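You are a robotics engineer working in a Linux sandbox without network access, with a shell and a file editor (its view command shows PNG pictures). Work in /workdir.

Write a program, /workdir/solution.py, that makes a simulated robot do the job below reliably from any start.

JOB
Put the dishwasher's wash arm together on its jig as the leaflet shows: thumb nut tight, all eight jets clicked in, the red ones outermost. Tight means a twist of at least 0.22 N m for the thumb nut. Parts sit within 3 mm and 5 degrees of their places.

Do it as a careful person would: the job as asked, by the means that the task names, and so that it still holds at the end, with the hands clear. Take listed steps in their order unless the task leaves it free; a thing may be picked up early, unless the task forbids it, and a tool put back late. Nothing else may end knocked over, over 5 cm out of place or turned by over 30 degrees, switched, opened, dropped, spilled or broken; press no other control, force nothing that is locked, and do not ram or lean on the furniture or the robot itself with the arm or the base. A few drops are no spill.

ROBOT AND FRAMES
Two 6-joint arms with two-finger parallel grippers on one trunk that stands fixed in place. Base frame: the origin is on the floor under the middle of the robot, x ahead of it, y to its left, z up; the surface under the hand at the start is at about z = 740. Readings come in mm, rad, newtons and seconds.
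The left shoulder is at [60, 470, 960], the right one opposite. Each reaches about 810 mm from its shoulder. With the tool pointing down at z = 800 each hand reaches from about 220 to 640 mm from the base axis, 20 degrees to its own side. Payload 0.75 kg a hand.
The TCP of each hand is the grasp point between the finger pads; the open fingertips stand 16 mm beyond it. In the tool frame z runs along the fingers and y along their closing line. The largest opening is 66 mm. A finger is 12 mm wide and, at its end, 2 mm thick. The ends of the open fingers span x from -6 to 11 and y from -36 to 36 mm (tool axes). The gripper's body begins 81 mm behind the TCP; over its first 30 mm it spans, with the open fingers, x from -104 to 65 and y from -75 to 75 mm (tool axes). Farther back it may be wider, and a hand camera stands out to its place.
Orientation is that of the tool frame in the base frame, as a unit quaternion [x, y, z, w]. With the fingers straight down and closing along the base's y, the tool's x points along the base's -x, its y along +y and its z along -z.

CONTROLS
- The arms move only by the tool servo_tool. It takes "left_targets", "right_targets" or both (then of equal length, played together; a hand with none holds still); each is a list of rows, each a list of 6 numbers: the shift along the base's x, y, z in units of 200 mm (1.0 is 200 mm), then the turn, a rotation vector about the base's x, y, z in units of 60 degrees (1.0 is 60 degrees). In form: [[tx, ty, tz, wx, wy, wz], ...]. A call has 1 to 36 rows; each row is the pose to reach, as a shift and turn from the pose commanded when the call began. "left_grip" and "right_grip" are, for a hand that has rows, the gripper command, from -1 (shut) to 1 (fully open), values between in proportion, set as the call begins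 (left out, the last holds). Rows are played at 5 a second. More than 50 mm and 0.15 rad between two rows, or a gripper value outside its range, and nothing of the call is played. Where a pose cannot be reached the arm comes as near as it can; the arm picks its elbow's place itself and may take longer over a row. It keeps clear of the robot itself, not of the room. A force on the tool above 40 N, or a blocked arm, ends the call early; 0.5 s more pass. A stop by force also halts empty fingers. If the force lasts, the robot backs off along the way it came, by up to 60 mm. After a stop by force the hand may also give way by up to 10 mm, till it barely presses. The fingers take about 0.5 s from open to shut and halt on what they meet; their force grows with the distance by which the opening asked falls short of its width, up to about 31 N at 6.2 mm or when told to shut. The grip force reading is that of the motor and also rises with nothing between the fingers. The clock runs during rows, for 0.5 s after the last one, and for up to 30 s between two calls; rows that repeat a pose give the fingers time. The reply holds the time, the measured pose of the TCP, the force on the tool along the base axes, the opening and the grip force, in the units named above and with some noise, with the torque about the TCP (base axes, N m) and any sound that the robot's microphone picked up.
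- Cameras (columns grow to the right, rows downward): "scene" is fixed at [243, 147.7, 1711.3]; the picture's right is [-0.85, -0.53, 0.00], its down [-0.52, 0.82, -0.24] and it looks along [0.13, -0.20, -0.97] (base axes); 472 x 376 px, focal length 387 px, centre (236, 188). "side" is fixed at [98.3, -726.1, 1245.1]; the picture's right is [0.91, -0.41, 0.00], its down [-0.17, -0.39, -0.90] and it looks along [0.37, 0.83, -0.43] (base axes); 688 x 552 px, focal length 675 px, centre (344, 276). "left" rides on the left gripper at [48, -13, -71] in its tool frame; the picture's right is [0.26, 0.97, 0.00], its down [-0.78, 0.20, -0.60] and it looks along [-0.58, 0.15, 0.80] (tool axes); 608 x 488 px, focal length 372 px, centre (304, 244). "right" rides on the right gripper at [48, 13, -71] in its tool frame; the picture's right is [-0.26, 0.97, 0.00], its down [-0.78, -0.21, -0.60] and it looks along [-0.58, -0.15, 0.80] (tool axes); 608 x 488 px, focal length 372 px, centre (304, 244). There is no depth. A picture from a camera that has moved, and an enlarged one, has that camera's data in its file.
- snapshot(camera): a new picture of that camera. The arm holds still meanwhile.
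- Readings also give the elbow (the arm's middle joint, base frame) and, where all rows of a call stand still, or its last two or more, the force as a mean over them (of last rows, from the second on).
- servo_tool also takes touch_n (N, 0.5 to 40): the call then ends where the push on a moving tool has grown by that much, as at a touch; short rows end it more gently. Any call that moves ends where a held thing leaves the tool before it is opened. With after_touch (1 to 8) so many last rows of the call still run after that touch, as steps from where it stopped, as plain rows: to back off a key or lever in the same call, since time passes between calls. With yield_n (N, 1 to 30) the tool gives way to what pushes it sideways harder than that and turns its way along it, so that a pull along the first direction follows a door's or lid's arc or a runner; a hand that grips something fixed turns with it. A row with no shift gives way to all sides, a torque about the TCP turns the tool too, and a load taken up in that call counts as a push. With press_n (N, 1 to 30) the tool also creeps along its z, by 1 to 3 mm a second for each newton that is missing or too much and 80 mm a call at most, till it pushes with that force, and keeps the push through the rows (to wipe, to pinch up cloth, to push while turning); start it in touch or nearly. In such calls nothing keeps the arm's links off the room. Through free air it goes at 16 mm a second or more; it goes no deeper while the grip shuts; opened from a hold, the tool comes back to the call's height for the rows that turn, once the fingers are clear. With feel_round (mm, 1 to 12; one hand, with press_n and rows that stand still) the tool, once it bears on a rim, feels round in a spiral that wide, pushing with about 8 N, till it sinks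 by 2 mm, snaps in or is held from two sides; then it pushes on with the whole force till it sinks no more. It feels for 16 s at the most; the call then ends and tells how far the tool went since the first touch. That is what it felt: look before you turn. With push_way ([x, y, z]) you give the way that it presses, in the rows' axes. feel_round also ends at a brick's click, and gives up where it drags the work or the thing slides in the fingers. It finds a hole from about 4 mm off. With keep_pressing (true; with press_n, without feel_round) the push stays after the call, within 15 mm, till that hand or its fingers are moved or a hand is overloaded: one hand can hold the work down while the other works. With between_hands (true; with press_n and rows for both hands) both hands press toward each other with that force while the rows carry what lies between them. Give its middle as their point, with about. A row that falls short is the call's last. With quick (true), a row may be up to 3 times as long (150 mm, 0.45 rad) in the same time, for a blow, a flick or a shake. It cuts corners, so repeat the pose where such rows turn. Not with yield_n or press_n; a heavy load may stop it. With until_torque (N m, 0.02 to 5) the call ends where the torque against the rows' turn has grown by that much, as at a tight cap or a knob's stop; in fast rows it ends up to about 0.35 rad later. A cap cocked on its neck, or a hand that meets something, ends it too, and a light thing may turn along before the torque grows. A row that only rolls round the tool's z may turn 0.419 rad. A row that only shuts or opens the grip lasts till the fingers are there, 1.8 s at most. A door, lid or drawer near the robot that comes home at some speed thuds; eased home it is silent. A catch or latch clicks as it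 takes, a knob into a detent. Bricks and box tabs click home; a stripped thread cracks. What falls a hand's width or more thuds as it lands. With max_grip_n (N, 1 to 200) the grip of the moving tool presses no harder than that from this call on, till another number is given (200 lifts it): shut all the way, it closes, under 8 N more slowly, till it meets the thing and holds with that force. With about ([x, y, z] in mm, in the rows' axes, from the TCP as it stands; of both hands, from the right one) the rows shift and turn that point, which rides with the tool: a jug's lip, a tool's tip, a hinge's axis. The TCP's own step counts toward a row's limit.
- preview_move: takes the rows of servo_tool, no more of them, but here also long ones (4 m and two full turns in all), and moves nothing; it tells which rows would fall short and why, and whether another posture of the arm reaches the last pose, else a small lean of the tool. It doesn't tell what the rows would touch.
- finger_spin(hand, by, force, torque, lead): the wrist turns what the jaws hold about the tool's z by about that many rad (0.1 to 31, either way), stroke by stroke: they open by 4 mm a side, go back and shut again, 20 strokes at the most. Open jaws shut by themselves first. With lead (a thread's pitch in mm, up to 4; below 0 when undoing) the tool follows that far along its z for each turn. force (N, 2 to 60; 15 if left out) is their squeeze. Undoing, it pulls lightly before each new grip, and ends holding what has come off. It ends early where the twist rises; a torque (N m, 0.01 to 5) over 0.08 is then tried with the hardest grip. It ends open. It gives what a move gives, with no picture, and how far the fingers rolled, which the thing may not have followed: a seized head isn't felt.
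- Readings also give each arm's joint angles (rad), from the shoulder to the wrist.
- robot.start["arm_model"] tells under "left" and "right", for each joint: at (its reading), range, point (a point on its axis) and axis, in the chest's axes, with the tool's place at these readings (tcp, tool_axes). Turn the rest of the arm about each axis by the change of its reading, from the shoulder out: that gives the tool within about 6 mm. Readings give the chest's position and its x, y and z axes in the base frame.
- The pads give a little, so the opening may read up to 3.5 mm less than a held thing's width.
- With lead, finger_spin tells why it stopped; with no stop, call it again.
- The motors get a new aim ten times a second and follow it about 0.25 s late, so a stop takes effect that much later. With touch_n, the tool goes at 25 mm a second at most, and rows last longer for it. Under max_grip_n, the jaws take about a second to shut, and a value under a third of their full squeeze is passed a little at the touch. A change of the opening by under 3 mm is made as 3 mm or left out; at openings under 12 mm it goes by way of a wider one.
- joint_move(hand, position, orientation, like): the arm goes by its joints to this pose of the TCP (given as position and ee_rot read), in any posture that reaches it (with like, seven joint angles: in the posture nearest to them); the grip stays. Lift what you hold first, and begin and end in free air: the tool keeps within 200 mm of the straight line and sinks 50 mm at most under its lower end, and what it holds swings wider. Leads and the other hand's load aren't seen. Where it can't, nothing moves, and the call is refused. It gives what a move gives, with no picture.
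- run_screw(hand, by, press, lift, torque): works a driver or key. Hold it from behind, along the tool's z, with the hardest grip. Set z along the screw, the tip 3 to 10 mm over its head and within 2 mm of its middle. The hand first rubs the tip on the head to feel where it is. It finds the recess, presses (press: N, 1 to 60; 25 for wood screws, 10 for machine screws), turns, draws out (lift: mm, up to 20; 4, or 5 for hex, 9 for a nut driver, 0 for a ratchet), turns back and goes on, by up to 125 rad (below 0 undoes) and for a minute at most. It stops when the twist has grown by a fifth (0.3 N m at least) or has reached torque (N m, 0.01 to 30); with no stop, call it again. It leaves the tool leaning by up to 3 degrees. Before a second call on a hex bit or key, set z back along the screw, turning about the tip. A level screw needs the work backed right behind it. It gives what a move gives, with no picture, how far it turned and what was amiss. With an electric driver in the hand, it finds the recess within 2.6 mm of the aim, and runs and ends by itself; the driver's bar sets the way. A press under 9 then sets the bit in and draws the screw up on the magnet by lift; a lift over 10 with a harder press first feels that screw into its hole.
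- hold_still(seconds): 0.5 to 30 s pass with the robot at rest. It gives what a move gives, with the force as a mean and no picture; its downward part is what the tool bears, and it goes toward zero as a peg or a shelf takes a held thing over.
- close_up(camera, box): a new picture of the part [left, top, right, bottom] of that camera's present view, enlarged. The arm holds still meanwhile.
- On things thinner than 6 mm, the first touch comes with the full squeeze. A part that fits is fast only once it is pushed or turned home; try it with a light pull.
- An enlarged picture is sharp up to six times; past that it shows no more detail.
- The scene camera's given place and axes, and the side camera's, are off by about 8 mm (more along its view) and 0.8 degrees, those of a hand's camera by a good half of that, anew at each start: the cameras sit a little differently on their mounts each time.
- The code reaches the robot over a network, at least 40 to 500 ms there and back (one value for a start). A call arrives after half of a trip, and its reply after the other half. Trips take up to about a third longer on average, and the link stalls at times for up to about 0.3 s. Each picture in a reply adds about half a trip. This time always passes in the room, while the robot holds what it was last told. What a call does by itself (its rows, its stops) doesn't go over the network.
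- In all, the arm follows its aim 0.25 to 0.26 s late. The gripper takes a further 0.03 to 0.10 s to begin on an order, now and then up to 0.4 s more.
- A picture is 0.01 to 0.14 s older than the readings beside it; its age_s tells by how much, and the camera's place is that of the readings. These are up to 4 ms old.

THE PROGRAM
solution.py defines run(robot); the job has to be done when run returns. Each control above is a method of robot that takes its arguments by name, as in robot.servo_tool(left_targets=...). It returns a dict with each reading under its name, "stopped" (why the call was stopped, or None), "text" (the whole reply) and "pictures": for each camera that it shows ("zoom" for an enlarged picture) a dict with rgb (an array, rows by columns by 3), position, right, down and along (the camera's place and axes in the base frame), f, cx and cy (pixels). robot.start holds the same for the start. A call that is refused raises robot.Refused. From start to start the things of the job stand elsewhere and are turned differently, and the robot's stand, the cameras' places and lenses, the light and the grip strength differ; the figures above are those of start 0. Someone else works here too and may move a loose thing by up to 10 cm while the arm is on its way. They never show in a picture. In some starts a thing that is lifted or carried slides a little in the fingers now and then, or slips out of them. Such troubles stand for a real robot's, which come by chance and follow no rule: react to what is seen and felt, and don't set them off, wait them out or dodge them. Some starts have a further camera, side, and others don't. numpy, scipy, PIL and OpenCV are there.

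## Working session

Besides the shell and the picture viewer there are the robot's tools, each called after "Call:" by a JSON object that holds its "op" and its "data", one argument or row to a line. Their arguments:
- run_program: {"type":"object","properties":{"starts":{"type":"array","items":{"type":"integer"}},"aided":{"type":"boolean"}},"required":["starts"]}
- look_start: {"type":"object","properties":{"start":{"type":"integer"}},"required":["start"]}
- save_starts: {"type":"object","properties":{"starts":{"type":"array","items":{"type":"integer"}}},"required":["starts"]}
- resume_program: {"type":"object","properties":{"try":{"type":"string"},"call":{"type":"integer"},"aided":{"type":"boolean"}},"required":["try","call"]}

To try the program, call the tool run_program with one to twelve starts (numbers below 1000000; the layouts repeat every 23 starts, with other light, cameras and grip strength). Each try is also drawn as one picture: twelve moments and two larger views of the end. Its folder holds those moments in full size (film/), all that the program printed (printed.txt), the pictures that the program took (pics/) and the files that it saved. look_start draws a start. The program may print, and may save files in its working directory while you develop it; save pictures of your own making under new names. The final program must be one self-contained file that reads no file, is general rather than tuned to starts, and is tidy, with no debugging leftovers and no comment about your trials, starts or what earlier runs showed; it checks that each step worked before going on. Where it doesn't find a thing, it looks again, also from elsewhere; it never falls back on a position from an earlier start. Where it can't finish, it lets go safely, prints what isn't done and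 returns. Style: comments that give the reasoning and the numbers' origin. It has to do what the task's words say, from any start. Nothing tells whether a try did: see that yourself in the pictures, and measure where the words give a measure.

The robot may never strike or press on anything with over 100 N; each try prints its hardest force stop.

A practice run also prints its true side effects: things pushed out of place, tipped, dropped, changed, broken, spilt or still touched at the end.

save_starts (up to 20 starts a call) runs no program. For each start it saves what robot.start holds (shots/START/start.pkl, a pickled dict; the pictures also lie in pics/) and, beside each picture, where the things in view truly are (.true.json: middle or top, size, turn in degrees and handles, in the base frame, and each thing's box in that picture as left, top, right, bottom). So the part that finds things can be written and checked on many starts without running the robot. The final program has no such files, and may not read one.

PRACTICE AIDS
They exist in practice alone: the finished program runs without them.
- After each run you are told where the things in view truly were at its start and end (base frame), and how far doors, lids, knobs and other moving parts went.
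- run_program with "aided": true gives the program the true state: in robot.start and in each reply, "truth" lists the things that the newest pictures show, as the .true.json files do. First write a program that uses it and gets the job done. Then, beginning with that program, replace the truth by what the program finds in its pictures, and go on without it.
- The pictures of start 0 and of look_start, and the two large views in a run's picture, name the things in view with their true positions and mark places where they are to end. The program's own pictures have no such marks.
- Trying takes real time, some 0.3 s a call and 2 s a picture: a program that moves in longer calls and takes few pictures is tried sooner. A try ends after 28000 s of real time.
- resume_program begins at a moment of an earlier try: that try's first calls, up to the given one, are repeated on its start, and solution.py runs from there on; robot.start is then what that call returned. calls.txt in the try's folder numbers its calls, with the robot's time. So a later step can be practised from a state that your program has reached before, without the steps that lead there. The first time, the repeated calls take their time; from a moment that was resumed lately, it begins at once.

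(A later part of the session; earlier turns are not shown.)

```bash
cd /workdir && cat dev/e40.py && cat dev/devhook.py && cat dev/build.py
```

```text
def run(robot):
    H=seeded(robot,'054_start20',STACK); b=H.bench; H.tight=True; b.one('thumb nut').T=H.goals('thumb nut')[0]
    old=Arm.send; last=[None]
    def send(s,commands,**k):
        r=old(s,commands,**k); t=s.reply.get('truth') or []
        if isinstance(t,dict): t=t.get('things',[])
        z=sorted((x.get('centre',x.get('middle'))[1],x.get('centre',x.get('middle'))[2]) for x in t if x['name'].endswith(' jet'))
        z=[p for p in z if 795<p[1]<806]
        if z!=last[0] or s.snapped and s.T[2,3]<825: log('   Z',' '.join('%d:%d'%p for p in z),'gap',s.gap,'tcp',s.T[:3,3],'F',np.array(s.reading('wrist_force')),k.get('left_grip',k.get('grip')))
        last[0]=z; return r
    Arm.send=send
    H.work(); H.withdraw()
import pickle, time, os, traceback
np.set_printoptions(precision=2,suppress=True,linewidth=200)
def dump(name,obj): pickle.dump(obj,open(name+'.pkl','wb'))
def vdict(v): return dict(rgb=v.rgb,f=v.f,cx=v.centre[0]+.5,cy=v.centre[1]+.5,position=v.given[:3,3],right=v.given[:3,0],down=v.given[:3,1],along=v.given[:3,2],T=v.T)
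_n=[0]; _t0=time.time()
def log(*a,view=None,things=(),masks=()):
    tag=''
    if view is not None:
        _n[0]+=1; tag='#%03d'%_n[0]; os.makedirs('o',exist_ok=True)
        im=(255*(view.rgb[:,:,::-1]/255.)**.7).astype(np.uint8).copy()
        for ts,ms,col in((things,masks,(255,0,255)),(masks[:1],(),(0,255,255))):
            for t in ts:
                E=visible_edges(view,t,things,ms,spacing=6)
                for u,v in view.project(apply(t.T,E[:,:3])): cv2.circle(im,(int(u*16),int(v*16)),10,col,-1,cv2.LINE_AA,4)
        cv2.putText(im,tag+' '+str(a[0]),(4,16),0,.6,(0,255,0),1); cv2.imwrite('o/%03d.jpg'%_n[0],im,[1,92])
    with open('log.txt','a') as f: print('%4.0f'%(time.time()-_t0),tag,*[('%.2f'%x if isinstance(x,float) else [round(float(y),2) for y in x] if isinstance(x,list) and x and isinstance(x[0],float) else x) for x in a],file=f)
def desc(p):
    if not p: return 'NONE'
    f=lambda s:'%.1f l%d g%d'%(s.cost,angle_between(s.tool[:3,2],-UP)/DEG,s.gap-p.hold.width)
    return '%s %s %s[%.1f: %s > %s]'%(p.thing.kind,p.thing.p.round(),p.arm.hand[0],p.cost,f(p.pick),f(p.place))
class Proxy:
    """counts calls, records them for analysis"""
    def __init__(s,r,start=None,n=0): s.r=r; s.start=start or r.start; s.Refused=r.Refused; s.n=n; s.clock=0
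    def __getattr__(s,k):
        if k.startswith('__') or k=='r': raise AttributeError(k)
        f=getattr(s.r,k)
        def g(**kw):
            s.n+=1; _P[0]=s; rep=f(**kw); s.clock=rep.get('clock',s.clock)
            t=[l for l in rep['text'].splitlines() if not l.startswith(('clock','left_','right_','chest')) and 'joints allow' not in l and 'stops so far' not in l]
            if t and k not in('snapshot','close_up'): log('   TEXT',k,' | '.join(t)[:300])
            return rep
        return g
    def __getstate__(s): return dict(start={k:v for k,v in s.start.items()},n=s.n,clock=s.clock)
    def __setstate__(s,d): s.__dict__.update(d)
_P=[None]
def _plain(o,memo):
    if id(o) in memo: return memo[id(o)]
    if isinstance(o,Shape): return ('@shape',[k for k,v in SHAPES.items() if v is o][0])
    if type(o).__name__ in('Proxy','Thing','Bench','Arm','Hands','Job','Kinematics','Calibration','Plan','Hold','Stand'):
        d={}; memo[id(o)]=r=['@obj',type(o).__name__,d]
        d.update({k:_plain(v,memo) for k,v in o.__dict__.items() if k not in('r','Refused')}); return r
    if isinstance(o,list): return [_plain(v,memo) for v in o]
    if isinstance(o,dict): return {k:_plain(v,memo) for k,v in o.items() if k!='pictures' or 'arm_model' in o}
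    return o
def _back(o,memo,robot):
    if isinstance(o,tuple) and o and isinstance(o[0],str) and o[0]=='@shape': return SHAPES[o[1]]
    if isinstance(o,list) and o and isinstance(o[0],str) and o[0]=='@obj':
        if id(o) not in memo:
            x=memo[id(o)]=object.__new__(globals()[o[1]]); x.__dict__.update({k:_back(v,memo,robot) for k,v in o[2].items()})
            if o[1]=='Proxy': x.r=robot; x.Refused=robot.Refused; _P[0]=x
        return memo[id(o)]
    if isinstance(o,list): return [_back(v,memo,robot) for v in o]
    if isinstance(o,dict): return {k:_back(v,memo,robot) for k,v in o.items()}
    return o
def checkpoint(name,*objs):
    n=_P[0].n; dump('cp%d'%n,_plain(list(objs),{})); log('CHECKPOINT',name,'call',n,'clock',_P[0].clock)
def restore(robot,path):
    o=_back(pickle.load(open(path,'rb')),{},robot); H=o[0]
    for k in('failures','doubted'): H.bench.__dict__.setdefault(k,[])
    H.__dict__.setdefault('fallen',set(ROUND))
    for a in H.arms:
        for k,v in dict(calibrated=True,snapped=False,hold=None).items(): a.__dict__.setdefault(k,v)
    return o
def state(arm,goal=None,tool=False):
    T=arm.T@arm.in_hand if arm.held and not tool else arm.T
    with open('forces.txt','a') as f: print(arm.hand[0],*np.r_[arm.q,arm.lead,arm.reading('wrist_force'),arm.reading('moment')].round(5),file=f)
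    s='' if goal is None else 'off %s tilt %.1f'%(T[:3,3]-goal[:3,3],angle_between(T[:3,2],goal[:3,2])/DEG)
    return '%s F %s M %s lead %s'%(s,np.array(arm.reading('wrist_force')),np.array(arm.reading('moment')),(arm.lead*1000).round())
def auto_restore(robot):
    """the checkpoint whose clock is that of the resumed moment"""
    import glob,re
    c=robot.start['clock']
    for f in sorted(glob.glob('/workdir/runs/0[3-9]*/log.txt'),reverse=True):
        for m in re.finditer(r'CHECKPOINT .* call (\d+) clock (\S+)',open(f).read()):
            if abs(float(m[2])-c)<0.35:
                o=restore(robot,f[:-7]+'cp%s.pkl'%m[1])
                if all(np.abs(np.array(a.reading('position'))-robot.start[a.hand+'_position']).max()<3 for a in o[0].arms if not a.parked):
                    for t in o[0].bench.things:
                        if t.kind in SHAPES: t.shape=SHAPES[t.kind]
                    log('restored',f,m[1]); return o
    raise RuntimeError('no checkpoint at %s'%c)
def truth(robot,cam,*names):
    t=robot.snapshot(camera=cam).get('truth') or []
    if isinstance(t,dict): t=t.get('things',[])
    return ' ; '.join('%s %s y%s t%s'%(x['name'][-4:],x.get('centre',x.get('middle')),x.get('yaw'),x.get('tilt')) for x in t if any(n in x['name'] for n in names))
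class Replay:
    def __init__(s,run,start):
        import glob
        s.start=start; s.files=sorted(glob.glob(f'/workdir/runs/{run}/pics/*_zoom.png'),key=lambda f:int(os.path.basename(f).split('_')[0]))
    def close_up(s,**k):
        import json
        p=s.files.pop(0); d=json.load(open(p[:-4]+'.json')); d=dict(d.get('camera',d) if isinstance(d.get('camera'),dict) else d)
        d['rgb']=cv2.imread(p)[:,:,::-1].copy(); return {'pictures':{'zoom':d}}
def seeded(robot,run,fitted,jets=False):
    """a Job for a resumed try of the final build: first survey replayed, these kinds taken as fitted"""
    start=pickle.load(open('/workdir/shots/%s/start.pkl'%run.split('start')[1],'rb'))
    P=Proxy(robot,start); _P[0]=P; H=Job(P); b=H.bench
    for a in H.arms: a.reply=robot.start
    b.robot=Replay(run,start); b.survey(); b.robot=P; H.clearings={}
    for kind in fitted: t=b.one(kind); t.T=shifted(H.goals(kind)[0],H.rises(kind)[0]*UP); t.fitted=True
    b.things=[t for t in b.things if t.kind not in JETS]
    if jets:
        H.tight=True; b.one('thumb nut').T=H.goals('thumb nut')[0]
        for kind in JETS:
            for T in H.goals(kind): t=Thing(kind,T); t.fitted=True; b.things.append(t)
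    return H
"""build.py EXPERIMENT.py -> dev build;  build.py (no argument) -> the final program, without the log lines"""
import glob,sys,re
s='\n\n\n'.join(open(f).read().strip('\n') for f in sorted(glob.glob('/workdir/src/p[0-9]*.py')))
if len(sys.argv)>1: s+='\n\n\n'+open('/workdir/dev/devhook.py').read()+'\n\n'+open(sys.argv[1]).read()
else:
    s=re.sub(r'(def (log|state|checkpoint)\(\*a.*\n)+\n\n','',s)
    s=re.sub(r'^ *(log|checkpoint)\(.*\n','',s+'\n',flags=re.M)
    assert not re.search(r'\b(log|state|checkpoint|desc|traceback)\s*[(.]',s)
open('/workdir/solution.py','w').write(s.rstrip()+'\n'); compile(s,'s','exec'); print(len(s.splitlines()),'lines')
```

```bash
cd /workdir && cp -r src src_bak13 && cat src/p4_arm.py
```

```text
# ---------------------------------------------------------------- the arms

class Trouble(Exception):
    """A step didn't work out; whoever catches it looks again and tries anew."""


class Rethink(Trouble):
    """A closer look has spoilt a plan; the map is still good."""


def about(axis, angle):
    """Rotation matrices about x, y or z (0, 1, 2), for one angle or many."""
    angle = np.asarray(angle, float)
    R = np.zeros(angle.shape + (3, 3))
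    i, j = (axis + 1) % 3, (axis + 2) % 3
    R[..., axis, axis] = 1
    R[..., i, i] = R[..., j, j] = np.cos(angle)
    R[..., j, i], R[..., i, j] = np.sin(angle), -np.sin(angle)
    return R


JOINTS = [0, 1, 3, 4, 5, 6]            # of the seven readings; the third joint doesn't move


class Kinematics:
    """Waist, shoulder, elbow and a wrist of three joints that meet in a point.

    The angles are: the arm's bearing, the upper arm's lean, the elbow's bend (0: straight),
    forearm roll, wrist pitch and tool roll. Sizes and ranges come from the robot's arm model."""

    def __init__(self, start, hand):
        model = start["arm_model"][hand]
        shoulder, elbow, wrist = (np.array(model["point"][i]) for i in (1, 3, 5))
        self.shoulder = shoulder + start["chest position"]
        self.upper, self.fore = np.linalg.norm(elbow - shoulder), np.linalg.norm(wrist - elbow)
        self.tool = np.linalg.norm(model["tcp"] - wrist)
        crank = angle_between(elbow - shoulder, UP) * np.sign(model["at"][1] + 0.2) - model["at"][1]
        self.zero = np.array([0, crank, -crank, 0, 0, 0])
        mirror = np.sign(model["axis"][0][2])
        self.signs = np.array([mirror, 1, 1, mirror, 1, mirror])
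        self.low, self.high = np.array(model["range"])[JOINTS].T + self.zero
        # A nearly straight elbow or wrist counts as an end, too: there the joints race for a small move,
        # and their friction reads as a large force.
        self.low[[2, 3, 4]], self.high[3] = (0.38, -2.2, 0.15), 2.2

    def from_readings(self, angles, position):
        """The angles as read (to 0.5 mrad), made finer by the position, which is read to 0.1 mm."""
        q = np.array(angles)[JOINTS] * self.signs + self.zero
        J = self.jacobian(q)[:3]
        return q + J.T @ np.linalg.solve(J @ J.T + 100 ** 2 * np.eye(3), position - self.forward(q)[0][:3, 3])

    def forward(self, q):
        """The tool's pose, and a point on each joint's axis with that axis."""
        waist = about(2, q[0])
        fore = waist @ about(1, q[1] + q[2] - np.pi / 2)
        rolled = fore @ about(0, q[3])
        hand = rolled @ about(1, q[4]) @ about(0, q[5])
        elbow = self.shoulder + self.upper * (waist @ about(1, q[1]))[:, 2]
        wrist = elbow + self.fore * fore[:, 0]
        T = pose(wrist + self.tool * hand[:, 0], hand[:, ::-1] * [-1, 1, 1])
        return (T, np.array([self.shoulder, self.shoulder, elbow, wrist, wrist, wrist]),
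                np.array([UP, waist[:, 1], waist[:, 1], fore[:, 0], rolled[:, 1], hand[:, 0]]))

    def jacobian(self, q):
        T, points, axes = self.forward(q)
        return np.vstack([np.cross(axes, T[:3, 3] - points).T, axes.T])

    def joints(self, T):
        """The angles for one tool pose or many, with the elbow up and the wrist pitched down."""
        R = T[..., :3, :3]
        v = T[..., :3, 3] - self.tool * R[..., 2] - self.shoulder
        far = np.linalg.norm(v, axis=-1)
        bend = np.arccos(np.clip((far ** 2 - self.upper ** 2 - self.fore ** 2) / (2 * self.upper * self.fore), -1, 1))
        lean = np.arccos(v[..., 2] / far) - np.arctan2(self.fore * np.sin(bend), self.upper + self.fore * np.cos(bend))
        bearing = np.arctan2(v[..., 1], v[..., 0])
        fore = about(2, bearing) @ about(1, lean + bend - np.pi / 2)
        W = np.swapaxes(fore, -1, -2) @ (R[..., ::-1] * [1, 1, -1])
        return np.stack([bearing, lean, bend, np.arctan2(W[..., 1, 0], -W[..., 2, 0]),
                         np.arccos(np.clip(W[..., 0, 0], -1, 1)), np.arctan2(W[..., 0, 1], W[..., 0, 2])], axis=-1)

    def slack(self, q):
        """The least angle left to a joint's end."""
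        return np.minimum(q - self.low, self.high - q).min(-1)

    def deck_room(self, q):
        """How far the hand is from the deck that the arms stand on. Previews of moves put the zone that
        the robot keeps out of at 122 mm before and 135 mm below the shoulders; 4 mm are added."""
        finger = FINGER_SKIN + 20 * Y_AXIS
        points = apply(self.forward(q)[0], np.vstack([BODY_SKIN, finger, finger * [1, -1, 1]]))
        return ((points - self.shoulder)[:, [0, 2]] - [126, -131]).max(1).min()


class Calibration:
    """Learns from pictures how the true tool pose differs from the one that the motors report.

    A Kalman filter over: an offset of each joint, of the tool, of the arm's foot, sag in
    proportion to reach, and a small rest that holds only near the posture where it was seen."""

    SPREAD = np.r_[[0.02, 0.02, 0.02, 0.04, 0.04, 0.04], [2, 2, 2, 0.01, 0.01], [15, 15, 10, 0.012, 0.012],
                   [0.004, 0.004, 0.004], [0.4, 0.4, 0.4, 0.0015, 0.0015, 0.0015]]

    def __init__(self, kinematics):
        self.kinematics = kinematics
        self.x, self.P, self.last = np.zeros(len(self.SPREAD)), np.diag(self.SPREAD ** 2), None

    def kept(self, q):
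        return 0.0 if self.last is None else np.exp(-np.linalg.norm(q - self.last) / 0.7)

    def effects(self, q):
        T, points, axes = self.kinematics.forward(q)
        p, R, J = T[:3, 3], T[:3, :3], self.kinematics.jacobian(q)
        foot = np.block([[np.eye(3), np.cross(np.eye(3)[:2], p - points[0]).T], [np.zeros((3, 3)), np.eye(3)[:, :2]]])
        lever = (np.cross(p - points, -UP) * axes).sum(1) / [1, 500, 300, 200, 200, 1]
        return np.hstack([J, np.kron(np.eye(2), R)[:, :5], foot, (J * lever)[:, [1, 2, 4]], np.eye(6)])

    def state_at(self, q):
        fade = np.r_[np.ones(len(self.x) - 6), np.full(6, self.kept(q))]
        return self.x * fade, self.P * np.outer(fade, fade) + np.diag((1 - fade ** 2) * self.SPREAD ** 2)

    def error(self, q):
        return self.effects(q) @ self.state_at(q)[0]

    def rough_joints(self, tools):
        """The readings at which the tool truly has these poses (many at once), good to about 2 mm."""
        joints, tool, foot, sag = np.split(self.x, [6, 11, 16, 19])[:4]
        foot = shifted(turned_about(pose(), self.kinematics.shoulder, np.r_[foot[3:], 0]), foot[:3])
        q = self.kinematics.joints(inverse(foot) @ tools @ inverse(pose(tool[:3], turn(np.r_[tool[3:], 0]))))
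        return q - joints - [0, sag[0], sag[1], 0, sag[2] / 2, 0]

    def doubt(self, q):
        """Covariance of the true tool pose."""
        A = self.effects(q)
        return A @ self.state_at(q)[1] @ A.T

    def loosen(self, share):
        """Takes back some of the trust in what was learnt."""
        self.P = self.P + np.diag((share * self.SPREAD) ** 2)

    def learn(self, q, change, covariance):
        """Takes in a fit that began at the expected pose, with doubt(q) as its prior."""
        A, (x, P) = self.effects(q), self.state_at(q)
        S = A @ P @ A.T
        gain = P @ A.T @ np.linalg.inv(S)
        self.x, self.P, self.last = x + gain @ change, P - gain @ (S - covariance) @ gain.T, q


def nominal_mount(hand):
    """The hand camera in the tool frame, as the robot's description gives it."""
    s = 1 if hand == "right" else -1
    axes = [[-0.256 * s, 0.967, 0], [-0.776, -0.205 * s, -0.597], [-0.577, -0.153 * s, 0.802]]
    return pose([48, 12.7 * s, -71], Rotation.from_matrix(np.transpose(axes)).as_matrix())


# A joint stays put till its command leads it by about this much (rad; from slow moves to and fro).
PLAY = np.array([2.5, 16, 6, 2, 2, 3]) / 1000
LEAD = np.array([12, 40, 25, 15, 25, 15]) / 1000       # in free air it never leads by more
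STIFFNESS = np.array([250, 275, 390, 61, 135, 40]) * 1000.0      # N mm a rad, from pushes on the jig
TOUCH = 4.5                            # N; in free air the joints' friction reads as up to 2.5
STILL = np.array([0.4, 1.5, 0.8, 2, 2, 4]) / 1000      # less than this is no move of a joint


def eased(rows):
    """Shares of a way, one a row, that start and end gently and go 1 / rows of it at the fastest."""
    n = int(np.pi / 2 * rows) + 1
    return 0.5 - 0.5 * np.cos(np.pi * np.arange(1, n + 1) / n)


class Arm:
    """One arm. All poses that go in and out are true ones, in the frame of the table's map."""

    def __init__(self, robot, hand):
        self.robot, self.hand, self.reply = robot, hand, robot.start
        self.kinematics = Kinematics(robot.start, hand)
        self.calibration = Calibration(self.kinematics)
        self.mount, self.mount_support = nominal_mount(hand), 0.0
        self.lead = np.zeros(6)            # how far the command is ahead of the joints
        self.side = np.zeros(6)            # the way that each joint moved last
        self.held, self.hold, self.in_hand = None, None, None
        self.parked = self.calibrated = self.snapped = False

    # --- readings

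    def reading(self, name):
        return self.reply[f"{self.hand}_{name}"]

    @property
    def gap(self):
        return self.reading("finger_gap")

    @property
    def q(self):
        return self.kinematics.from_readings(self.reading("joint angles"), self.reading("position"))

    @property
    def T(self):
        return self.pose_at(self.q)

    def pose_at(self, q):
        return nudged(self.kinematics.forward(q)[0], self.calibration.error(q))

    def joints_for(self, T):
        q = self.kinematics.joints(T)
        for _ in range(3):
            error = self.calibration.error(q)
            q = self.kinematics.joints(pose(T[:3, 3] - error[:3], turn(-error[3:]) @ T[:3, :3]))
        return q

    def holds(self):
        """Whether the fingers are still on the thing; the pads give by up to 3.5 mm."""
        return self.held is not None and self.gap > self.hold.width - 5

    def masks(self):
        """What hides the bench from the hand's camera."""
        fingers = Thing("fingers", self.T, finger_shape(self.gap))
        return [fingers] + ([self.held.moved(self.T @ self.in_hand)] if self.held else [])

    # --- moving

    def send(self, commands, **options):
        """Plays joint commands as rows, from the command that stands; returns why it stopped, if so."""
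        base = self.q + self.lead
        options = {f"{self.hand}_grip" if k == "grip" else k: v for k, v in options.items()}
        for i in range(0, len(commands), 20):
            start = self.kinematics.forward(base)[0]
            rows = [(step_between(start, self.kinematics.forward(c)[0]) / np.repeat([200, np.pi / 3], 3)).tolist()
                    for c in commands[i:i + 20]]
            self.reply = self.robot.servo_tool(**{f"{self.hand}_targets": rows}, **options)
            self.snapped |= any(line.startswith("heard") and "snap" in line for line in self.reply["text"].splitlines())
            if self.reply["stopped"]:
                self.lead = np.zeros(6)
                return self.reply["stopped"]
            base = commands[i:i + 20][-1]
        self.lead = np.clip(base - self.q, -0.2, 0.2)
        return None

    def filled(self, commands):
        """The commands with others put in between, to keep each row within the robot's 50 mm and 0.15 rad."""
        out, waiting = [self.q + self.lead], commands[::-1]
        while waiting:
            step = step_between(self.kinematics.forward(out[-1])[0], self.kinematics.forward(waiting[-1])[0])
            n = int(max(np.linalg.norm(step[:3]) / 47, np.linalg.norm(step[3:]) / 0.14,
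                        np.abs(waiting[-1] - out[-1]).max() / 0.3))
            if n:
                waiting.append(out[-1] + (waiting[-1] - out[-1]) / (n + 1))
            else:
                out.append(waiting.pop())
        return out[1:]

    def play(self, path, wait=1, share=1.0, **options):
        """Moves through joint angles, one a row; returns why it stopped, if so.

        A joint that turns back is led through this share of its play."""
        if len(path) > 1:
            # The command isn't reported, and pressing moves it; this keeps the reckoning from drifting.
            self.lead = np.clip(self.lead, -LEAD, LEAD)
        before, side, commands = self.q, self.side, []
        for q in path:
            side = np.where(np.abs(q - before) > STILL, np.sign(q - before), side)
            commands.append(q + self.lead + share * PLAY * (side - self.side))
            before = q
        stop = self.send(self.filled(commands + commands[-1:] * wait), **options)
        self.side = side
        return stop

    def follow(self, path, wait=1, share=1.0):
        stop = self.play(path, wait, share)
        if stop:
            raise Trouble(f"the {self.hand} arm was {stop}")

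    def nearest_joints(self, T):
        return np.clip(self.joints_for(T), self.kinematics.low + 0.01, self.kinematics.high - 0.01)

    def line(self, start, T, mm=12.0, rad=0.07):
        """Joint angles along the straight way from start to T."""
        step = step_between(start, T)
        shares = eased(max(np.linalg.norm(step[:3]) / mm, np.linalg.norm(step[3:]) / rad))
        return [self.nearest_joints(nudged(start, step * share)) for share in shares]

    def sweep(self, start, q):
        """Joint angles along the straight way in joint space, at up to 40 mm or 0.13 rad a row."""
        rates = [self.kinematics.jacobian(start + share * (q - start)) @ (q - start) for share in (0.2, 0.5, 0.8)]
        rows = max(max(np.linalg.norm(r[:3]) / 55, np.linalg.norm(r[3:]) / 0.17) for r in rates)
        return [start + share * (q - start) for share in eased(rows)]

    def move(self, T, mm=12.0):
        """Goes straight to T through free air; it ends some millimetres off."""
        self.follow(self.line(self.T, T, mm))

    def step(self, change):
        """A small step (see nudged). The joints' own jolts loosen them, so half the play is enough."""
        q, lead, side = self.q, self.lead, self.side
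        weight = np.repeat([1, 40], 3)         # a degree of lean counts as 0.7 mm
        J = self.kinematics.jacobian(q) * weight[:, None]
        wanted, downward = np.linalg.solve(J, weight * change), np.linalg.solve(J, np.r_[-UP, 0, 0, 0])
        # On the way down the wrist makes a small correction rather than that the shoulder or elbow turn back.
        free = (PLAY < 0.005) | (wanted * downward > 0) | (np.abs(wanted) > 0.012) | (change[2] > 0)
        wanted[free], wanted[~free] = np.linalg.lstsq(J[:, free], weight * change, rcond=None)[0], 0
        self.follow([q + wanted], wait=0, share=0.5)
        stuck = (np.abs(self.q - q) < 2 * STILL) & (PLAY > 0.01)
        self.side = np.where(stuck, np.clip(side + (self.lead - lead) / PLAY, -1, 1), self.side)

    def steer(self, T, drop):
        """One step toward T, down by drop at most. Each new aim is about 0.4 mm off at random, so
        the step takes out only 0.6 of the error; that holds the tool within about 0.6 mm of its line."""
        change = 0.6 * step_between(self.T, T)
        change[2] = max(1.25 * change[2], -drop)
        self.step(change)

    def reach(self, T, within=0.9, room=4.0, early=2.5):
        """Comes down to T, the last 22 mm less than room off its line; a touch up to early mm over T ends it.

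        Fingers that land on something higher up are lifted off it and come down anew; if they keep landing
        only a little higher, it is the map's height that is off."""
        touch, bumps = np.clip(self.reading("wrist_force")[2] + 4, TOUCH + 2, 10), 0
        for _ in range(24):
            miss = step_between(self.T, T)
            aside, height, felt = np.hypot(*miss[:2]), -miss[2], self.reading("wrist_force")[2] > touch
            if aside < 1.5 * within and abs(height) < within or felt and height < early + 2 * bumps and aside < 3:
                break
            log('   r', miss[:3], np.array(self.reading('wrist_force')), (self.lead * 1000).round(), self.side)
            if felt:
                bumps += 1
                self.move(shifted(self.T, 10 * UP), 5)
                if bumps > 2:
                    raise Rethink(f"the {self.hand} hand lands on something")
            else:
                lined_up = aside < min(1.5 + height / 4, max(0.8 * room, 0.9) + max(height - 22, 0) / 3)
                self.steer(T, 5.0 if lined_up else 1.0)
        log('reach', _, step_between(self.T, T) * [1, 1, 1, 57, 57, 57])
        if np.linalg.norm((self.T - T)[:3, 3]) > 3 + max(within, early + 2 * bumps):
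            raise Trouble(f"the {self.hand} hand doesn't get to its place")

    def press(self, T, point, force, seated=-np.inf):
        """Goes down the vertical through T against up to that force at the point (tool frame), till a snap
        or till it bears on something less than seated mm over T. Then eases off; returns the hardest push.

        A command straight below would push sideways about as hard, so each joint gets its share of the load."""
        def loaded(load):
            return self.kinematics.jacobian(self.q).T @ np.r_[load, np.cross(self.T[:3, :3] @ point, load)] / STIFFNESS

        hardest = 0.0
        for count in range(40):
            felt, miss = np.array(self.reading("wrist_force")), step_between(self.T, T)
            hardest, change = max(hardest, felt[2]), 0.4 * miss * [1, 1, 0, 1, 1, 1]
            if self.snapped or felt[2] > (TOUCH + 0.5 if -miss[2] < seated else force - 1.5) or miss[2] > 7:
                break
            if felt[2] < TOUCH - 1:
                self.step(change - np.r_[0, 0, np.clip(-miss[2] / 2, 2, 3 + 3 * count), 0, 0, 0])
            else:
                change[3:] += 0.008 * (-1) ** count * UP       # a slight twist to and fro frees a wedge
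                steering = np.linalg.solve(self.kinematics.jacobian(self.q), change)
                more = min(force - felt[2], 6 if felt[2] < 20 else 4)
                if self.send(self.filled([self.q + self.lead + steering + loaded(np.r_[0.3 * felt[:2], -more])])):
                    return force
            log('press', state(self, T, True))
        # Fingers that open under a load rub along the thing, and spin it.
        for _ in range(4):
            self.send(self.filled([self.q + self.lead + loaded(0.75 * felt)]))
            felt = np.array(self.reading("wrist_force"))
            log('eased', state(self, T, True))
            if felt[2] < TOUCH - 2:
                break
        return hardest

    def grip(self, gap, force=200, wait=4):
        """Asks for an opening (mm; 0 shuts with the given force) while the arm stays as it is."""
        self.send([self.q + self.lead] * wait, grip=float(np.clip(gap / 33 - 1, -1, 1)), max_grip_n=force)

    def view(self):
        return View(self.robot.snapshot(camera=self.hand)["pictures"][self.hand], self.T @ self.mount)

    def find_mount(self):
        """Finds where the camera sits on the hand, from the fingers' outlines at several openings."""
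        # The camera is said to be off by some 5 mm, more along its view: these shifts span three times that.
        shifts = np.array(list(itertools.product(range(-16, 17), range(-16, 17), range(-24, 25, 3))), float)
        given, sights, scores, results = nominal_mount(self.hand), {}, 0.0, []
        for gap in (8, 22, 36, 50):
            self.grip(gap)
            view, fingers = self.view(), Thing("fingers", pose(), finger_shape(self.gap))
            view.T, sights[view] = given, [fingers]
            scores = scores + shift_scores(view, direction_field(view.image, 1, 2.5), fingers, shifts, 10)
        for _ in range(4):
            shift = shifts[scores.argmax()]
            scores[np.linalg.norm((shifts - shift) * [1, 1, 0.5], axis=1) < 3.1] = -np.inf
            for view in sights:
                view.T = given @ pose(shift)
            support = fit(sights, {tuple(sights): np.diag([4, 4, 4, 0.008, 0.008, 0.008])}, WIDE[2:] + FINE)[0]
            results.append((np.mean([share for share, _ in support.values()]), view.T))
        log('mount', self.hand, [round(r[0], 2) for r in results], step_between(given, max(results, key=lambda r: r[0])[1]) * [1, 1, 1, 57, 57, 57])
        self.mount_support, self.mount = max(results + [(self.mount_support, self.mount)], key=lambda r: r[0])
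```

```bash
cd /workdir && cat src/p9_job.py
```

```text
# ---------------------------------------------------------------- the assembly

# For each part on the spindle: its height on the jig, and the height at which it first meets a close fit
# (the spindle's top; for the wash arm, the top of the bush).
STACK = {"bush": (HUB_TOP, SPINDLE_TOP), "wash arm": (HUB_TOP + FLANGE, HUB_TOP + 34),
         "thrust ring": (HUB_TOP + FLANGE + ARM_HEIGHT, SPINDLE_TOP),
         "thumb nut": (HUB_TOP + FLANGE + ARM_HEIGHT + RING_HEIGHT, SPINDLE_TOP)}
HOLES = {"blue jet": BLUE_HOLES, "red jet": RED_HOLES}
TOPS = {"bush": FLANGE, "wash arm": ARM_HEIGHT, "thrust ring": RING_HEIGHT, "thumb nut": 18.0,
        "blue jet": JET_TIP, "red jet": JET_TIP}       # the heights of the faces to press on
PRONGS = 13.4                          # so far the forks' prongs reach over the seated wash arm's underside
PITCH, THREAD = 1.5, 9.3               # the nut sinks 1.5 mm a turn, 9.3 mm from where it first rests
TWIST = 0.38                           # N m as read: the 0.22 asked for, 0.05 of joint friction, and a margin
LAST_TWIST = 0.75                      # rad; the nut itself needs some 0.2 from touching down to tight


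class Job(Hands):
    def __init__(self, robot):
        super().__init__(robot)
        self.tight = False
        # Room is made before these two parts: at first, and once the wash arm no longer lies in the way.
        self.clearings = {"bush": 0, "thrust ring": 0}

    def goals(self, kind):
        """The places that are still to be filled with this kind."""
        if kind in STACK:
            return [self.bench.one("jig").T @ pose(STACK[kind][0] * UP)]
        bar = self.bench.one("wash arm")
        level = bar.T if bar.fitted else self.goals("wash arm")[0]
        places = [level @ pose([x, 0, BAR - JET_SHOULDER]) for x in HOLES[kind]]
        return [T for T in places if all(np.linalg.norm(t.p - T[:3, 3]) > 15 for t in self.bench.all(*JETS, fitted=True))]

    def rises(self, kind):
        """Heights over its goal at which a thing may have come to rest, the right one first."""
        if kind in JETS:
            return [0, 3.5, 7]
        return np.r_[THREAD * (kind == "thumb nut"), np.arange(3, SPINDLE_TOP - STACK[kind][0], 3)]

    def loose_things(self, kind):
        if not self.bench.all(kind, fitted=False):
            raise Trouble(f"no loose {kind} is in sight")
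        return self.bench.all(kind, fitted=False)

    def relay(self, plan):
        log('detour', desc(plan))
        self.pick(plan)
        self.set_down(plan.arm, [plan.place.T], plan.place.tool)

    def shove(self, plan):
        """Pushes a thing along the mat with the shut fingers."""
        arm, first = plan.arm, plan.pick.tool
        log('detour shove', plan.thing.p, first[:3, 3], plan.place.tool[:3, 3])
        arm.grip(40, wait=1)
        self.travel(arm, lookout(arm, first, first[:3, 3]))
        self.bench.look(arm)
        arm.grip(0, wait=1)
        arm.move(shifted(first, 25 * UP))
        arm.reach(first, 1.5)
        arm.move(plan.place.tool, 5)
        arm.move(shifted(arm.T, 30 * UP), 8)
        self.survey()

    def fetch(self, kind):
        """Takes a loose thing of this kind in a hold that suits its place; returns the plan."""
        bench, goals = self.bench, self.goals(kind)
        for detours_left in (2, 1, 0):
            things = self.loose_things(kind)
            plan = fitting_plan(bench, self.arms, things, goals, BEARABLE)
            if not detours_left or plan and plan.cost < (2 if kind == "wash arm" else 1) * GOOD:
                break
            detours = (pushing_plan(bench, self.arms, t, goals) if kind == "wash arm"
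                       else restaging_plan(bench, self.arms, t, goals, bench)
                       for t in sorted(things, key=lambda t: effort(bench, self.arms, t)))
            detour = next(filter(None, detours), None)
            if not plan and not detour and kind != "wash arm":
                # As a last resort, a part that lies where the fingers would have to go is laid aside.
                near = [t for t in bench.all(*JETS, *ROUND, fitted=False) if t not in things
                        and min(np.linalg.norm(t.p - other.p) for other in things) < 55]
                detours = (restaging_plan(bench, self.arms, t, self.goals(t.kind), bench) for t in near)
                detour = next(filter(None, detours), None)
            if not detour or plan and plan.cost < detour.cost:
                break
            (self.shove if kind == "wash arm" else self.relay)(detour)
        if not plan:
            raise Trouble(f"no {kind} can be taken as it lies")
        log('plan', desc(plan))
        self.pick(plan)
        return plan

    def make_room(self, before):
        """Lays aside the parts that would be hard to take once the assembly has grown, the easiest first.

        The job can go on without it, so after five attempts it counts as done."""
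        self.clearings[before] += 1
        bench, finished, next_up = self.bench, copy.copy(self.bench), copy.copy(self.bench)
        finished.things = ([t for t in bench.things if t.fitted or t.kind not in HOLDS]
                           + [Thing(kind, goal) for kind in HOLDS for goal in self.goals(kind)])
        next_up.things = ([t for t in bench.things if t.kind != "wash arm"]
                          + [Thing("wash arm", self.goals("wash arm")[0])])
        efforts = {t: effort(bench, self.arms, t) for t in bench.all(*JETS, "thrust ring", "thumb nut", fitted=False)}
        due = [t for t in efforts if effort(finished, self.arms, t) > np.clip(efforts[t] + 1, 2.8, GOOD)]
        for thing in sorted(due, key=efforts.get):
            detour = restaging_plan(bench, self.arms, thing, self.goals(thing.kind), next_up)
            if detour:
                self.relay(detour)
        self.clearings[before] = 5

    # --- putting a thing into its fit

    def tool_for(self, arm, goal):
        """The tool pose that puts the held thing at goal; a round thing keeps its present turn."""
        now = arm.T @ arm.in_hand
        if arm.held.kind != "wash arm":
            goal = pose(goal[:3, 3], axes_along(goal[:3, 2], now[:3, 1]))
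        return goal @ inverse(arm.in_hand)

    def line_up(self, arm, stand, height):
        """Looks at the held thing and its goal in one picture, and brings it over the goal, never upward.

        Returns the stand, which is chosen anew if the thing has swung in the fingers."""
        for _ in range(4):
            self.see_held(arm, self.bench.look(arm)[0])
            miss = step_between(arm.T, shifted(self.tool_for(arm, stand.T), height * UP))
            log('line up', miss * [1, 1, 1, 57, 57, 57])
            if np.hypot(*miss[:2]) < 4 and np.linalg.norm(miss[3:]) < 0.04:
                return stand
            if angle_between(self.tool_for(arm, stand.T)[:3, 2], stand.tool[:3, 2]) > 4 * DEG:
                stand = self.stand_for_held(arm, [stand.T], stand.tool)
                self.travel(arm, shifted(stand.tool, max(height + 10, height - miss[2]) * UP))
            else:
                arm.move(shifted(self.tool_for(arm, stand.T), max(height, height - miss[2] - 6) * UP), 6)
        raise Trouble(f"the {arm.held.kind} doesn't line up with its place")

    def lower(self, arm, goal, entry, *push):
        """Lowers the held thing into its fit, which begins entry mm over the goal, and pushes it on (see press)."""
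        tool, on_rim = self.tool_for(arm, goal), 0
        for _ in range(60):
            height, felt = arm.T[2, 3] - tool[2, 3], arm.reading("wrist_force")[2]
            aside = np.linalg.norm((arm.T - tool)[:2, 3])
            if height < entry - 2.2:
                return arm.press(tool, arm.in_hand[:3, 3], *push)
            if felt > TOUCH and height < entry + 3:
                # It stands on the rim: slide to the middle, and then round it in growing circles.
                on_rim += 1
                if on_rim > 20:
                    break
                arm.steer(shifted(tool, 0.15 * max(on_rim - 3, 0) * heading(on_rim) + (height + (felt - 6) / 2) * UP), 1)
            else:
                careful = 0.7 if aside > 0.8 + max(height - entry, 0) / 3 else 2 if height < entry + 7 else 4
                arm.steer(shifted(tool, -10 * UP), careful)
            log('lower', on_rim, state(arm, goal))
        raise Trouble(f"the {arm.held.kind} doesn't find its way in")

    def confirm(self, arm, thing, goal, rises):
        """Looks for a thing in its place, close under the hand, and corrects the map."""
        self.bench.things.remove(thing)
        seen = self.bench.find_in_place(arm.view(), thing.kind, [goal], rises, arm.masks())
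        if not seen:
            raise Trouble(f"the {thing.kind} isn't in its place")
        thing.T = seen.T
        self.bench.things.append(thing)

    def press_home(self, thing, goal):
        """Presses on a thing that has stopped short of goal in its fit, with the ends of the fingers: shut
        on a jet's tip, else to both sides of the spindle. A jet clicks; a stacked part's height is felt."""
        bench, jet = self.bench, thing.kind in JETS
        thing.T = shifted(goal, (thing.p[2] - goal[2, 3]) * UP)
        plan = (fitting_plan(bench, [arm for arm in self.arms if not arm.parked], [thing], [], GOOD)
                or fitting_plan(bench, self.arms, [thing], [], BEARABLE))
        if not plan:
            raise Trouble(f"the {thing.kind} is out of reach for pressing")
        arm, tool = plan.arm, plan.pick.tool
        arm.grip(40, wait=1)
        self.travel(arm, shifted(tool, 32 * UP))
        bench.look(arm)
        if jet:
            self.confirm(arm, thing, goal, self.rises(thing.kind))
        arm.grip(0 if jet else 23.5, wait=2)
        # The hand leans, so the lower edge of the fingers' ends is what touches.
        edge = np.array([FINGER_X - 5 * np.clip(10 * tool[2, 0], -1, 1), 0, 16])
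        tool = shifted(tool, apply(thing.T, TOPS[thing.kind] * UP) - apply(tool, edge))
        home, arm.snapped = shifted(tool, min(goal[2, 3] - thing.p[2], 0) * UP), False
        # Seen from afar, a stacked part's height may be 8 mm off.
        arm.reach(shifted(tool, (1.5 if jet else 9) * UP), early=5)
        # Such fits take 25 N at most; the robot stops by itself at 40.
        borne, short = arm.press(home, edge, 34, -np.inf if jet else 1), arm.T[2, 3] - home[2, 3]
        log('pressed', borne, short)
        arm.move(shifted(arm.T, 25 * UP), 8)
        if jet and not arm.snapped:            # it may have clicked before, unheard
            arm.grip(40)
            self.confirm(arm, thing, goal, self.rises(thing.kind))
            done = borne > 32 and thing.p[2] < goal[2, 3] + 0.5
        elif not jet and (borne < TOUCH or short < -4):
            raise Trouble(f"the {thing.kind} isn't felt in its place")
        else:
            thing.T, done = shifted(goal, max(short, 0) * UP), jet or short < 2.5
        if not done:
            bench.failures.append(plan.pick.tool)
            raise Rethink(f"the {thing.kind} doesn't go home")

    def thread_on(self, kind):
        """Brings a part down the spindle, as far as it goes under the push that the fingers' friction allows."""
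        level, rim = STACK[kind]
        plan = self.fetch(kind)
        arm, stand = plan.arm, self.stand_for_held(plan.arm, [plan.place.T], plan.place.tool)
        self.travel(arm, shifted(stand.tool, (SPINDLE_TOP - level + 20) * UP))
        checkpoint(kind + ' over', self, plan)
        stand = self.line_up(arm, stand, SPINDLE_TOP - level + 8)
        if rim < SPINDLE_TOP:
            arm.move(shifted(self.tool_for(arm, stand.T), (rim - level + 14) * UP), 6)
            stand = self.line_up(arm, stand, rim - level + 8)
        arm.snapped = False
        self.lower(arm, stand.T, rim - level, 16, self.rises(kind)[0] + 2)
        self.let_go(arm, stand.gap)
        self.confirm(arm, plan.thing, stand.T, self.rises(kind))

    def swing_back(self, bar, goal):
        """Where the wash arm has swung round the spindle, turns it by its boss till it is over the forks."""
        axis = goal[:3, 3]
        while True:
            along = goal[:3, :3].T @ bar.T[:3, 0]
            swing = np.arctan(along[1] / along[0])
            if abs(swing) < 1.5 * DEG:         # the prongs' slopes catch 2.6 degrees
                return
            # The boss is about as wide as the nut, which is held 11.5 mm lower over its underside.
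            arm, first, angle = self.nut_stroke(Thing("thumb nut", pose(np.r_[axis[:2], bar.p[2] + 11.5])))
            swing, lift = np.clip(swing, -angle, angle), max(axis[2] + PRONGS + 3 - bar.p[2], 1) * UP
            first = turned_about(first, axis, (swing - angle) / 2 * UP)
            log('swing back', arm.hand, swing / DEG, angle / DEG, lift)
            arm.grip(48, wait=1)
            self.travel(arm, shifted(first, 25 * UP))
            self.bench.look(arm)
            arm.reach(first, 1.5, early=6)
            arm.grip(0)
            first = shifted(arm.T, lift)
            arm.move(first, 3)
            arm.follow([arm.nearest_joints(turned_about(first, axis, -a * UP)) for a in np.linspace(0, swing, 16)])
            for _ in range(3):
                arm.steer(turned_about(first, axis, -swing * UP), 1)
            arm.grip(48)
            arm.move(shifted(arm.T, 25 * UP), 8)
            bar.T = shifted(turned_about(bar.T, axis, -swing * UP), lift)

    def stack(self, kind):
        thing, goal = self.loose_things(kind)[0], shifted(self.goals(kind)[0], self.rises(kind)[0] * UP)
        if np.linalg.norm((thing.T - goal)[:2, 3]) > 3 or thing.p[2] > TABLE + STACK[kind][1] - 1:
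            self.thread_on(kind)
        if kind == "wash arm":
            self.swing_back(thing, goal)
        if thing.p[2] > goal[2, 3] + 2.5:
            checkpoint('stuck', self)
            self.press_home(thing, goal)
        thing.T, thing.fitted = goal, True

    # --- the thumb nut

    def nut_stroke(self, nut):
        """The arm, its first tool pose and the angle of the best stroke about the spindle.

        A hand that has to lean to reach the nut swings round it, and can do so only on the near side."""
        best, angles = (0, None, None, 0), np.arange(0, 720, 10) * DEG
        for hold in (h for h in HOLDS[nut.kind] if h.final):
            tools = np.array([pose(nut.p, turn(-a * UP)) for a in angles]) @ inverse(hold.in_hand)
            for arm in self.arms:
                q = arm.kinematics.joints(tools)
                offset = pose(arm.calibration.error(q[arm.kinematics.slack(q).argmax()])[:3])
                if arm.kinematics.slack(arm.kinematics.joints(inverse(offset) @ tools)).max() < 0.03:
                    continue
                q, run = np.tile([arm.joints_for(T) for T in tools[:36]], (2, 1)), 0
                for i, free in enumerate(arm.kinematics.slack(q) > 0.14):
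                    run = (run + 1 if run and np.abs(q[i] - q[i - 1]).max() < 0.45 else 1) * free
                    run = min(run, 30)
                    if run - 6 * hold.cost > best[0]:
                        best = (run - 6 * hold.cost, arm, tools[i - run + 1], (run - 1.5) * 10 * DEG)
        if best[3] < 0.5:
            raise Trouble("the thumb nut is out of reach for turning")
        return best[1:]

    def twist_home(self, arm, axis):
        """Twists the gripped nut on in small steps; tells whether it has borne enough.

        On the knurl the fingers hold and slip by turns, about every half radian, and the nut keeps the most
        that it has had. So the steps go on for up to LAST_TWIST; each adds some 0.07 N m while the nut follows."""
        arm.grip(0, wait=2)
        twists = [0.0, 0.0]
        while len(twists) < LAST_TWIST / 0.03 + 2 and twists[-1] < TWIST and arm.kinematics.slack(arm.q) > 0.04:
            rate = np.linalg.solve(arm.kinematics.jacobian(arm.q), np.r_[np.cross(-UP, arm.T[:3, 3] - axis), -UP])
            arm.send(arm.filled([arm.q + arm.lead + 0.03 * rate]))
            twists.append(np.dot(arm.reading("moment"), arm.T[:3, 2]) / arm.T[2, 2])
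            log('ramp', twists[-1], state(arm))
        # A weak grip may stay short of the margin; two readings that bear each other out will do then.
        return twists[-1] >= TWIST or sorted(twists)[-2] > TWIST - 0.07

    def tighten(self, kind):
        nut = self.bench.one(kind)
        seat = self.goals(nut.kind)[0][:3, 3]
        arm, first, angle = self.nut_stroke(nut)
        log('stroke', arm.hand, angle, angle_between(first[:3, 2], -UP) / DEG)
        arm.grip(48, wait=1)
        self.travel(arm, shifted(first, 16 * UP))
        self.bench.look(arm)
        for _ in range(int(16 * np.pi / angle) + 8):
            arm.reach(first, 1.8)
            # 24 N slip by 0.45 N m, which spares the thread when the nut lands at speed.
            arm.grip(0, 24, wait=2)
            log('gripped', arm.gap, arm.reading('grasp_force'), state(arm))
            path = [arm.nearest_joints(turned_about(first, seat, -a * UP)) for a in np.arange(0, angle, 0.13)]
            stop = arm.play([q - path[0] + arm.q for q in path[1:]], 0, 0.5,
                            press_n=2.5, push_way=[0, 0, -1], until_torque=0.15)
            turned = (0.3 - turn_of(arm.T[:3, :3] @ first[:3, :3].T)[2]) % (2 * np.pi) - 0.3
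            sunk = min(PITCH * turned / (2 * np.pi), nut.p[2] - seat[2]) * UP
            nut.T, first = shifted(nut.T, -sunk), shifted(first, -sunk)
            log('turned', turned, nut.p - seat, step_between(turned_about(first, seat, -turned * UP), arm.T)[:3], state(arm))
            # Late in a stroke the arm has no room left for the last twist; the next stroke will stop at once.
            landed = stop and "torque" in stop
            tight = landed and turned < max(angle - LAST_TWIST, 0.2) and self.twist_home(arm, seat)
            arm.grip(48, wait=2)
            if tight:
                arm.move(shifted(arm.T, 25 * UP), 8)
                self.confirm(arm, nut, pose(seat), np.arange(0, 12, 3))
                if nut.p[2] > seat[2] + 2.5:
                    raise Trouble("the thumb nut binds before it is down")
                nut.T, self.tight = pose(seat), True
                return
            back = np.linspace(turned, 0, int(turned / 0.13) + 2)[1:]
            arm.follow([arm.nearest_joints(shifted(turned_about(first, seat, -a * UP), 4 * UP)) for a in back])
        raise Trouble("the thumb nut doesn't get tight")

    # --- the jets

    def plug(self, kind):
        """Brings a jet into a hole and pushes it as hard as the fingers' friction allows; returns the jet."""
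        plan = self.fetch(kind)
        arm, jet = plan.arm, plan.thing
        stand = self.stand_for_held(arm, self.goals(kind), plan.place.tool)
        self.travel(arm, shifted(stand.tool, 28 * UP))
        checkpoint(kind + ' over', self, plan)
        stand, arm.snapped = self.line_up(arm, stand, JET_SHOULDER - JET_END + 8), False
        self.lower(arm, stand.T, JET_SHOULDER - JET_END, 23)
        jet.fitted = arm.snapped
        self.let_go(arm, stand.gap)
        if jet.fitted:
            jet.T = stand.T
        else:
            self.confirm(arm, jet, stand.T, self.rises(kind))
        return jet

    def insert(self, kind):
        def hole_of(jet):
            return next((T for T in self.goals(kind) if np.linalg.norm((jet.p - T[:3, 3]) * [1, 1, 0.3]) < 4), None)

        jet = next((t for t in self.loose_things(kind) if hole_of(t) is not None), None) or self.plug(kind)
        if not jet.fitted:
            hole = hole_of(jet)
            self.press_home(jet, hole)
            jet.T, jet.fitted = hole, True

    # --- the whole job

    def open_steps(self):
        """What is still to do, in the leaflet's order."""
        steps = []
        for kind in STACK:
            steps += [("make room", self.make_room, kind)] * (self.clearings.get(kind, 5) < 5)
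            steps += [(f"put the {kind} on", self.stack, kind)] * (not self.bench.all(kind, fitted=True))
        steps += [] if self.tight else [("tighten the thumb nut", self.tighten, "thumb nut")]
        return steps + [(f"click in a {kind}", self.insert, kind) for kind, count in JETS.items()
                        for _ in range(count - len(self.bench.all(kind, fitted=True)))]

    def due(self, kinds):
        """For those of the kinds that the assembly is ready for, where a thing may have slid into it."""
        ready = [kind for kind in STACK if not self.bench.all(kind, fitted=True)][:1] or JETS
        return [(kind, self.goals(kind), self.rises(kind)) for kind in ready if kind in kinds]

    def search(self):
        """Looks with the hands' cameras for what the map lacks: first at the jig, then all round it."""
        bench, middle = self.bench, self.bench.one("jig").p
        for shift in np.array([[x, y, 0] for x in (-30, -190) for y in (0, 170, -170)] + [[-90, 320, 0]]):
            arm = min(self.arms, key=lambda a: np.linalg.norm(middle + shift - a.kinematics.shoulder))
            for T in self.outlooks(arm, middle + shift):
                if not bench.missing():
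                    return
                arm.grip(60, wait=1)
                self.travel(arm, T)
                view = bench.look(arm)[0]
                for kind, goals, rises in self.due(bench.missing()):
                    bench.things += filter(None, [bench.find_in_place(view, kind, goals, rises, arm.masks())])
                bench.search(view, masks=arm.masks())
                log('searched', bench.missing())

    def take_stock(self):
        """Frees the hands, maps the bench anew and sees to it that both arms are calibrated."""
        for arm in self.arms:
            if not arm.parked:
                self.bench.failures.append(arm.T)
                self.put_aside(arm)
        # From above, a round part on the spindle looks too much like the one under it.
        self.survey(self.due(["wash arm", *JETS]))
        for arm in self.arms:
            if not arm.calibrated:
                self.calibrate(arm)
        self.search()

    def work(self):
        """Goes through the steps. After a mishap it takes stock and tries again, till that keeps failing."""
        failures, rethinks, astray = 0, 0, True
        while self.open_steps() and failures < 8:
            name, step, kind = self.open_steps()[0]
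            try:
                if astray:
                    self.take_stock()
                    checkpoint('stock', self)
                step(kind)
                failures, rethinks, astray = 0, 0, False
                checkpoint('DONE ' + name, self)
            except Exception as trouble:       # a refused call or a fit gone astray is one more mishap
                log('TROUBLE', name, trouble, '' if isinstance(trouble, Trouble) else 'CRASH ' + traceback.format_exc())
                print(f"While trying to {name}: {trouble}")
                rethinks += isinstance(trouble, Rethink)
                astray = not isinstance(trouble, Rethink) or rethinks % 3 == 0
                failures += astray

    def withdraw(self):
        """Leaves both hands empty and clear of the bench. A move that is stopped gets a second try."""
        for arm in 2 * self.arms:
            try:
                if not arm.parked:
                    self.put_aside(arm)
                    self.park(arm)
            except Exception as trouble:
                print(f"While withdrawing the {arm.hand} hand: {trouble}")


def run(robot):
    job = Job(robot)
    job.work()
    job.withdraw()
    undone = [name for name, step, _ in job.open_steps() if step != job.make_room]
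    print(f"Not done: {'; '.join(undone)}." if undone else "The wash arm is put together.")
```

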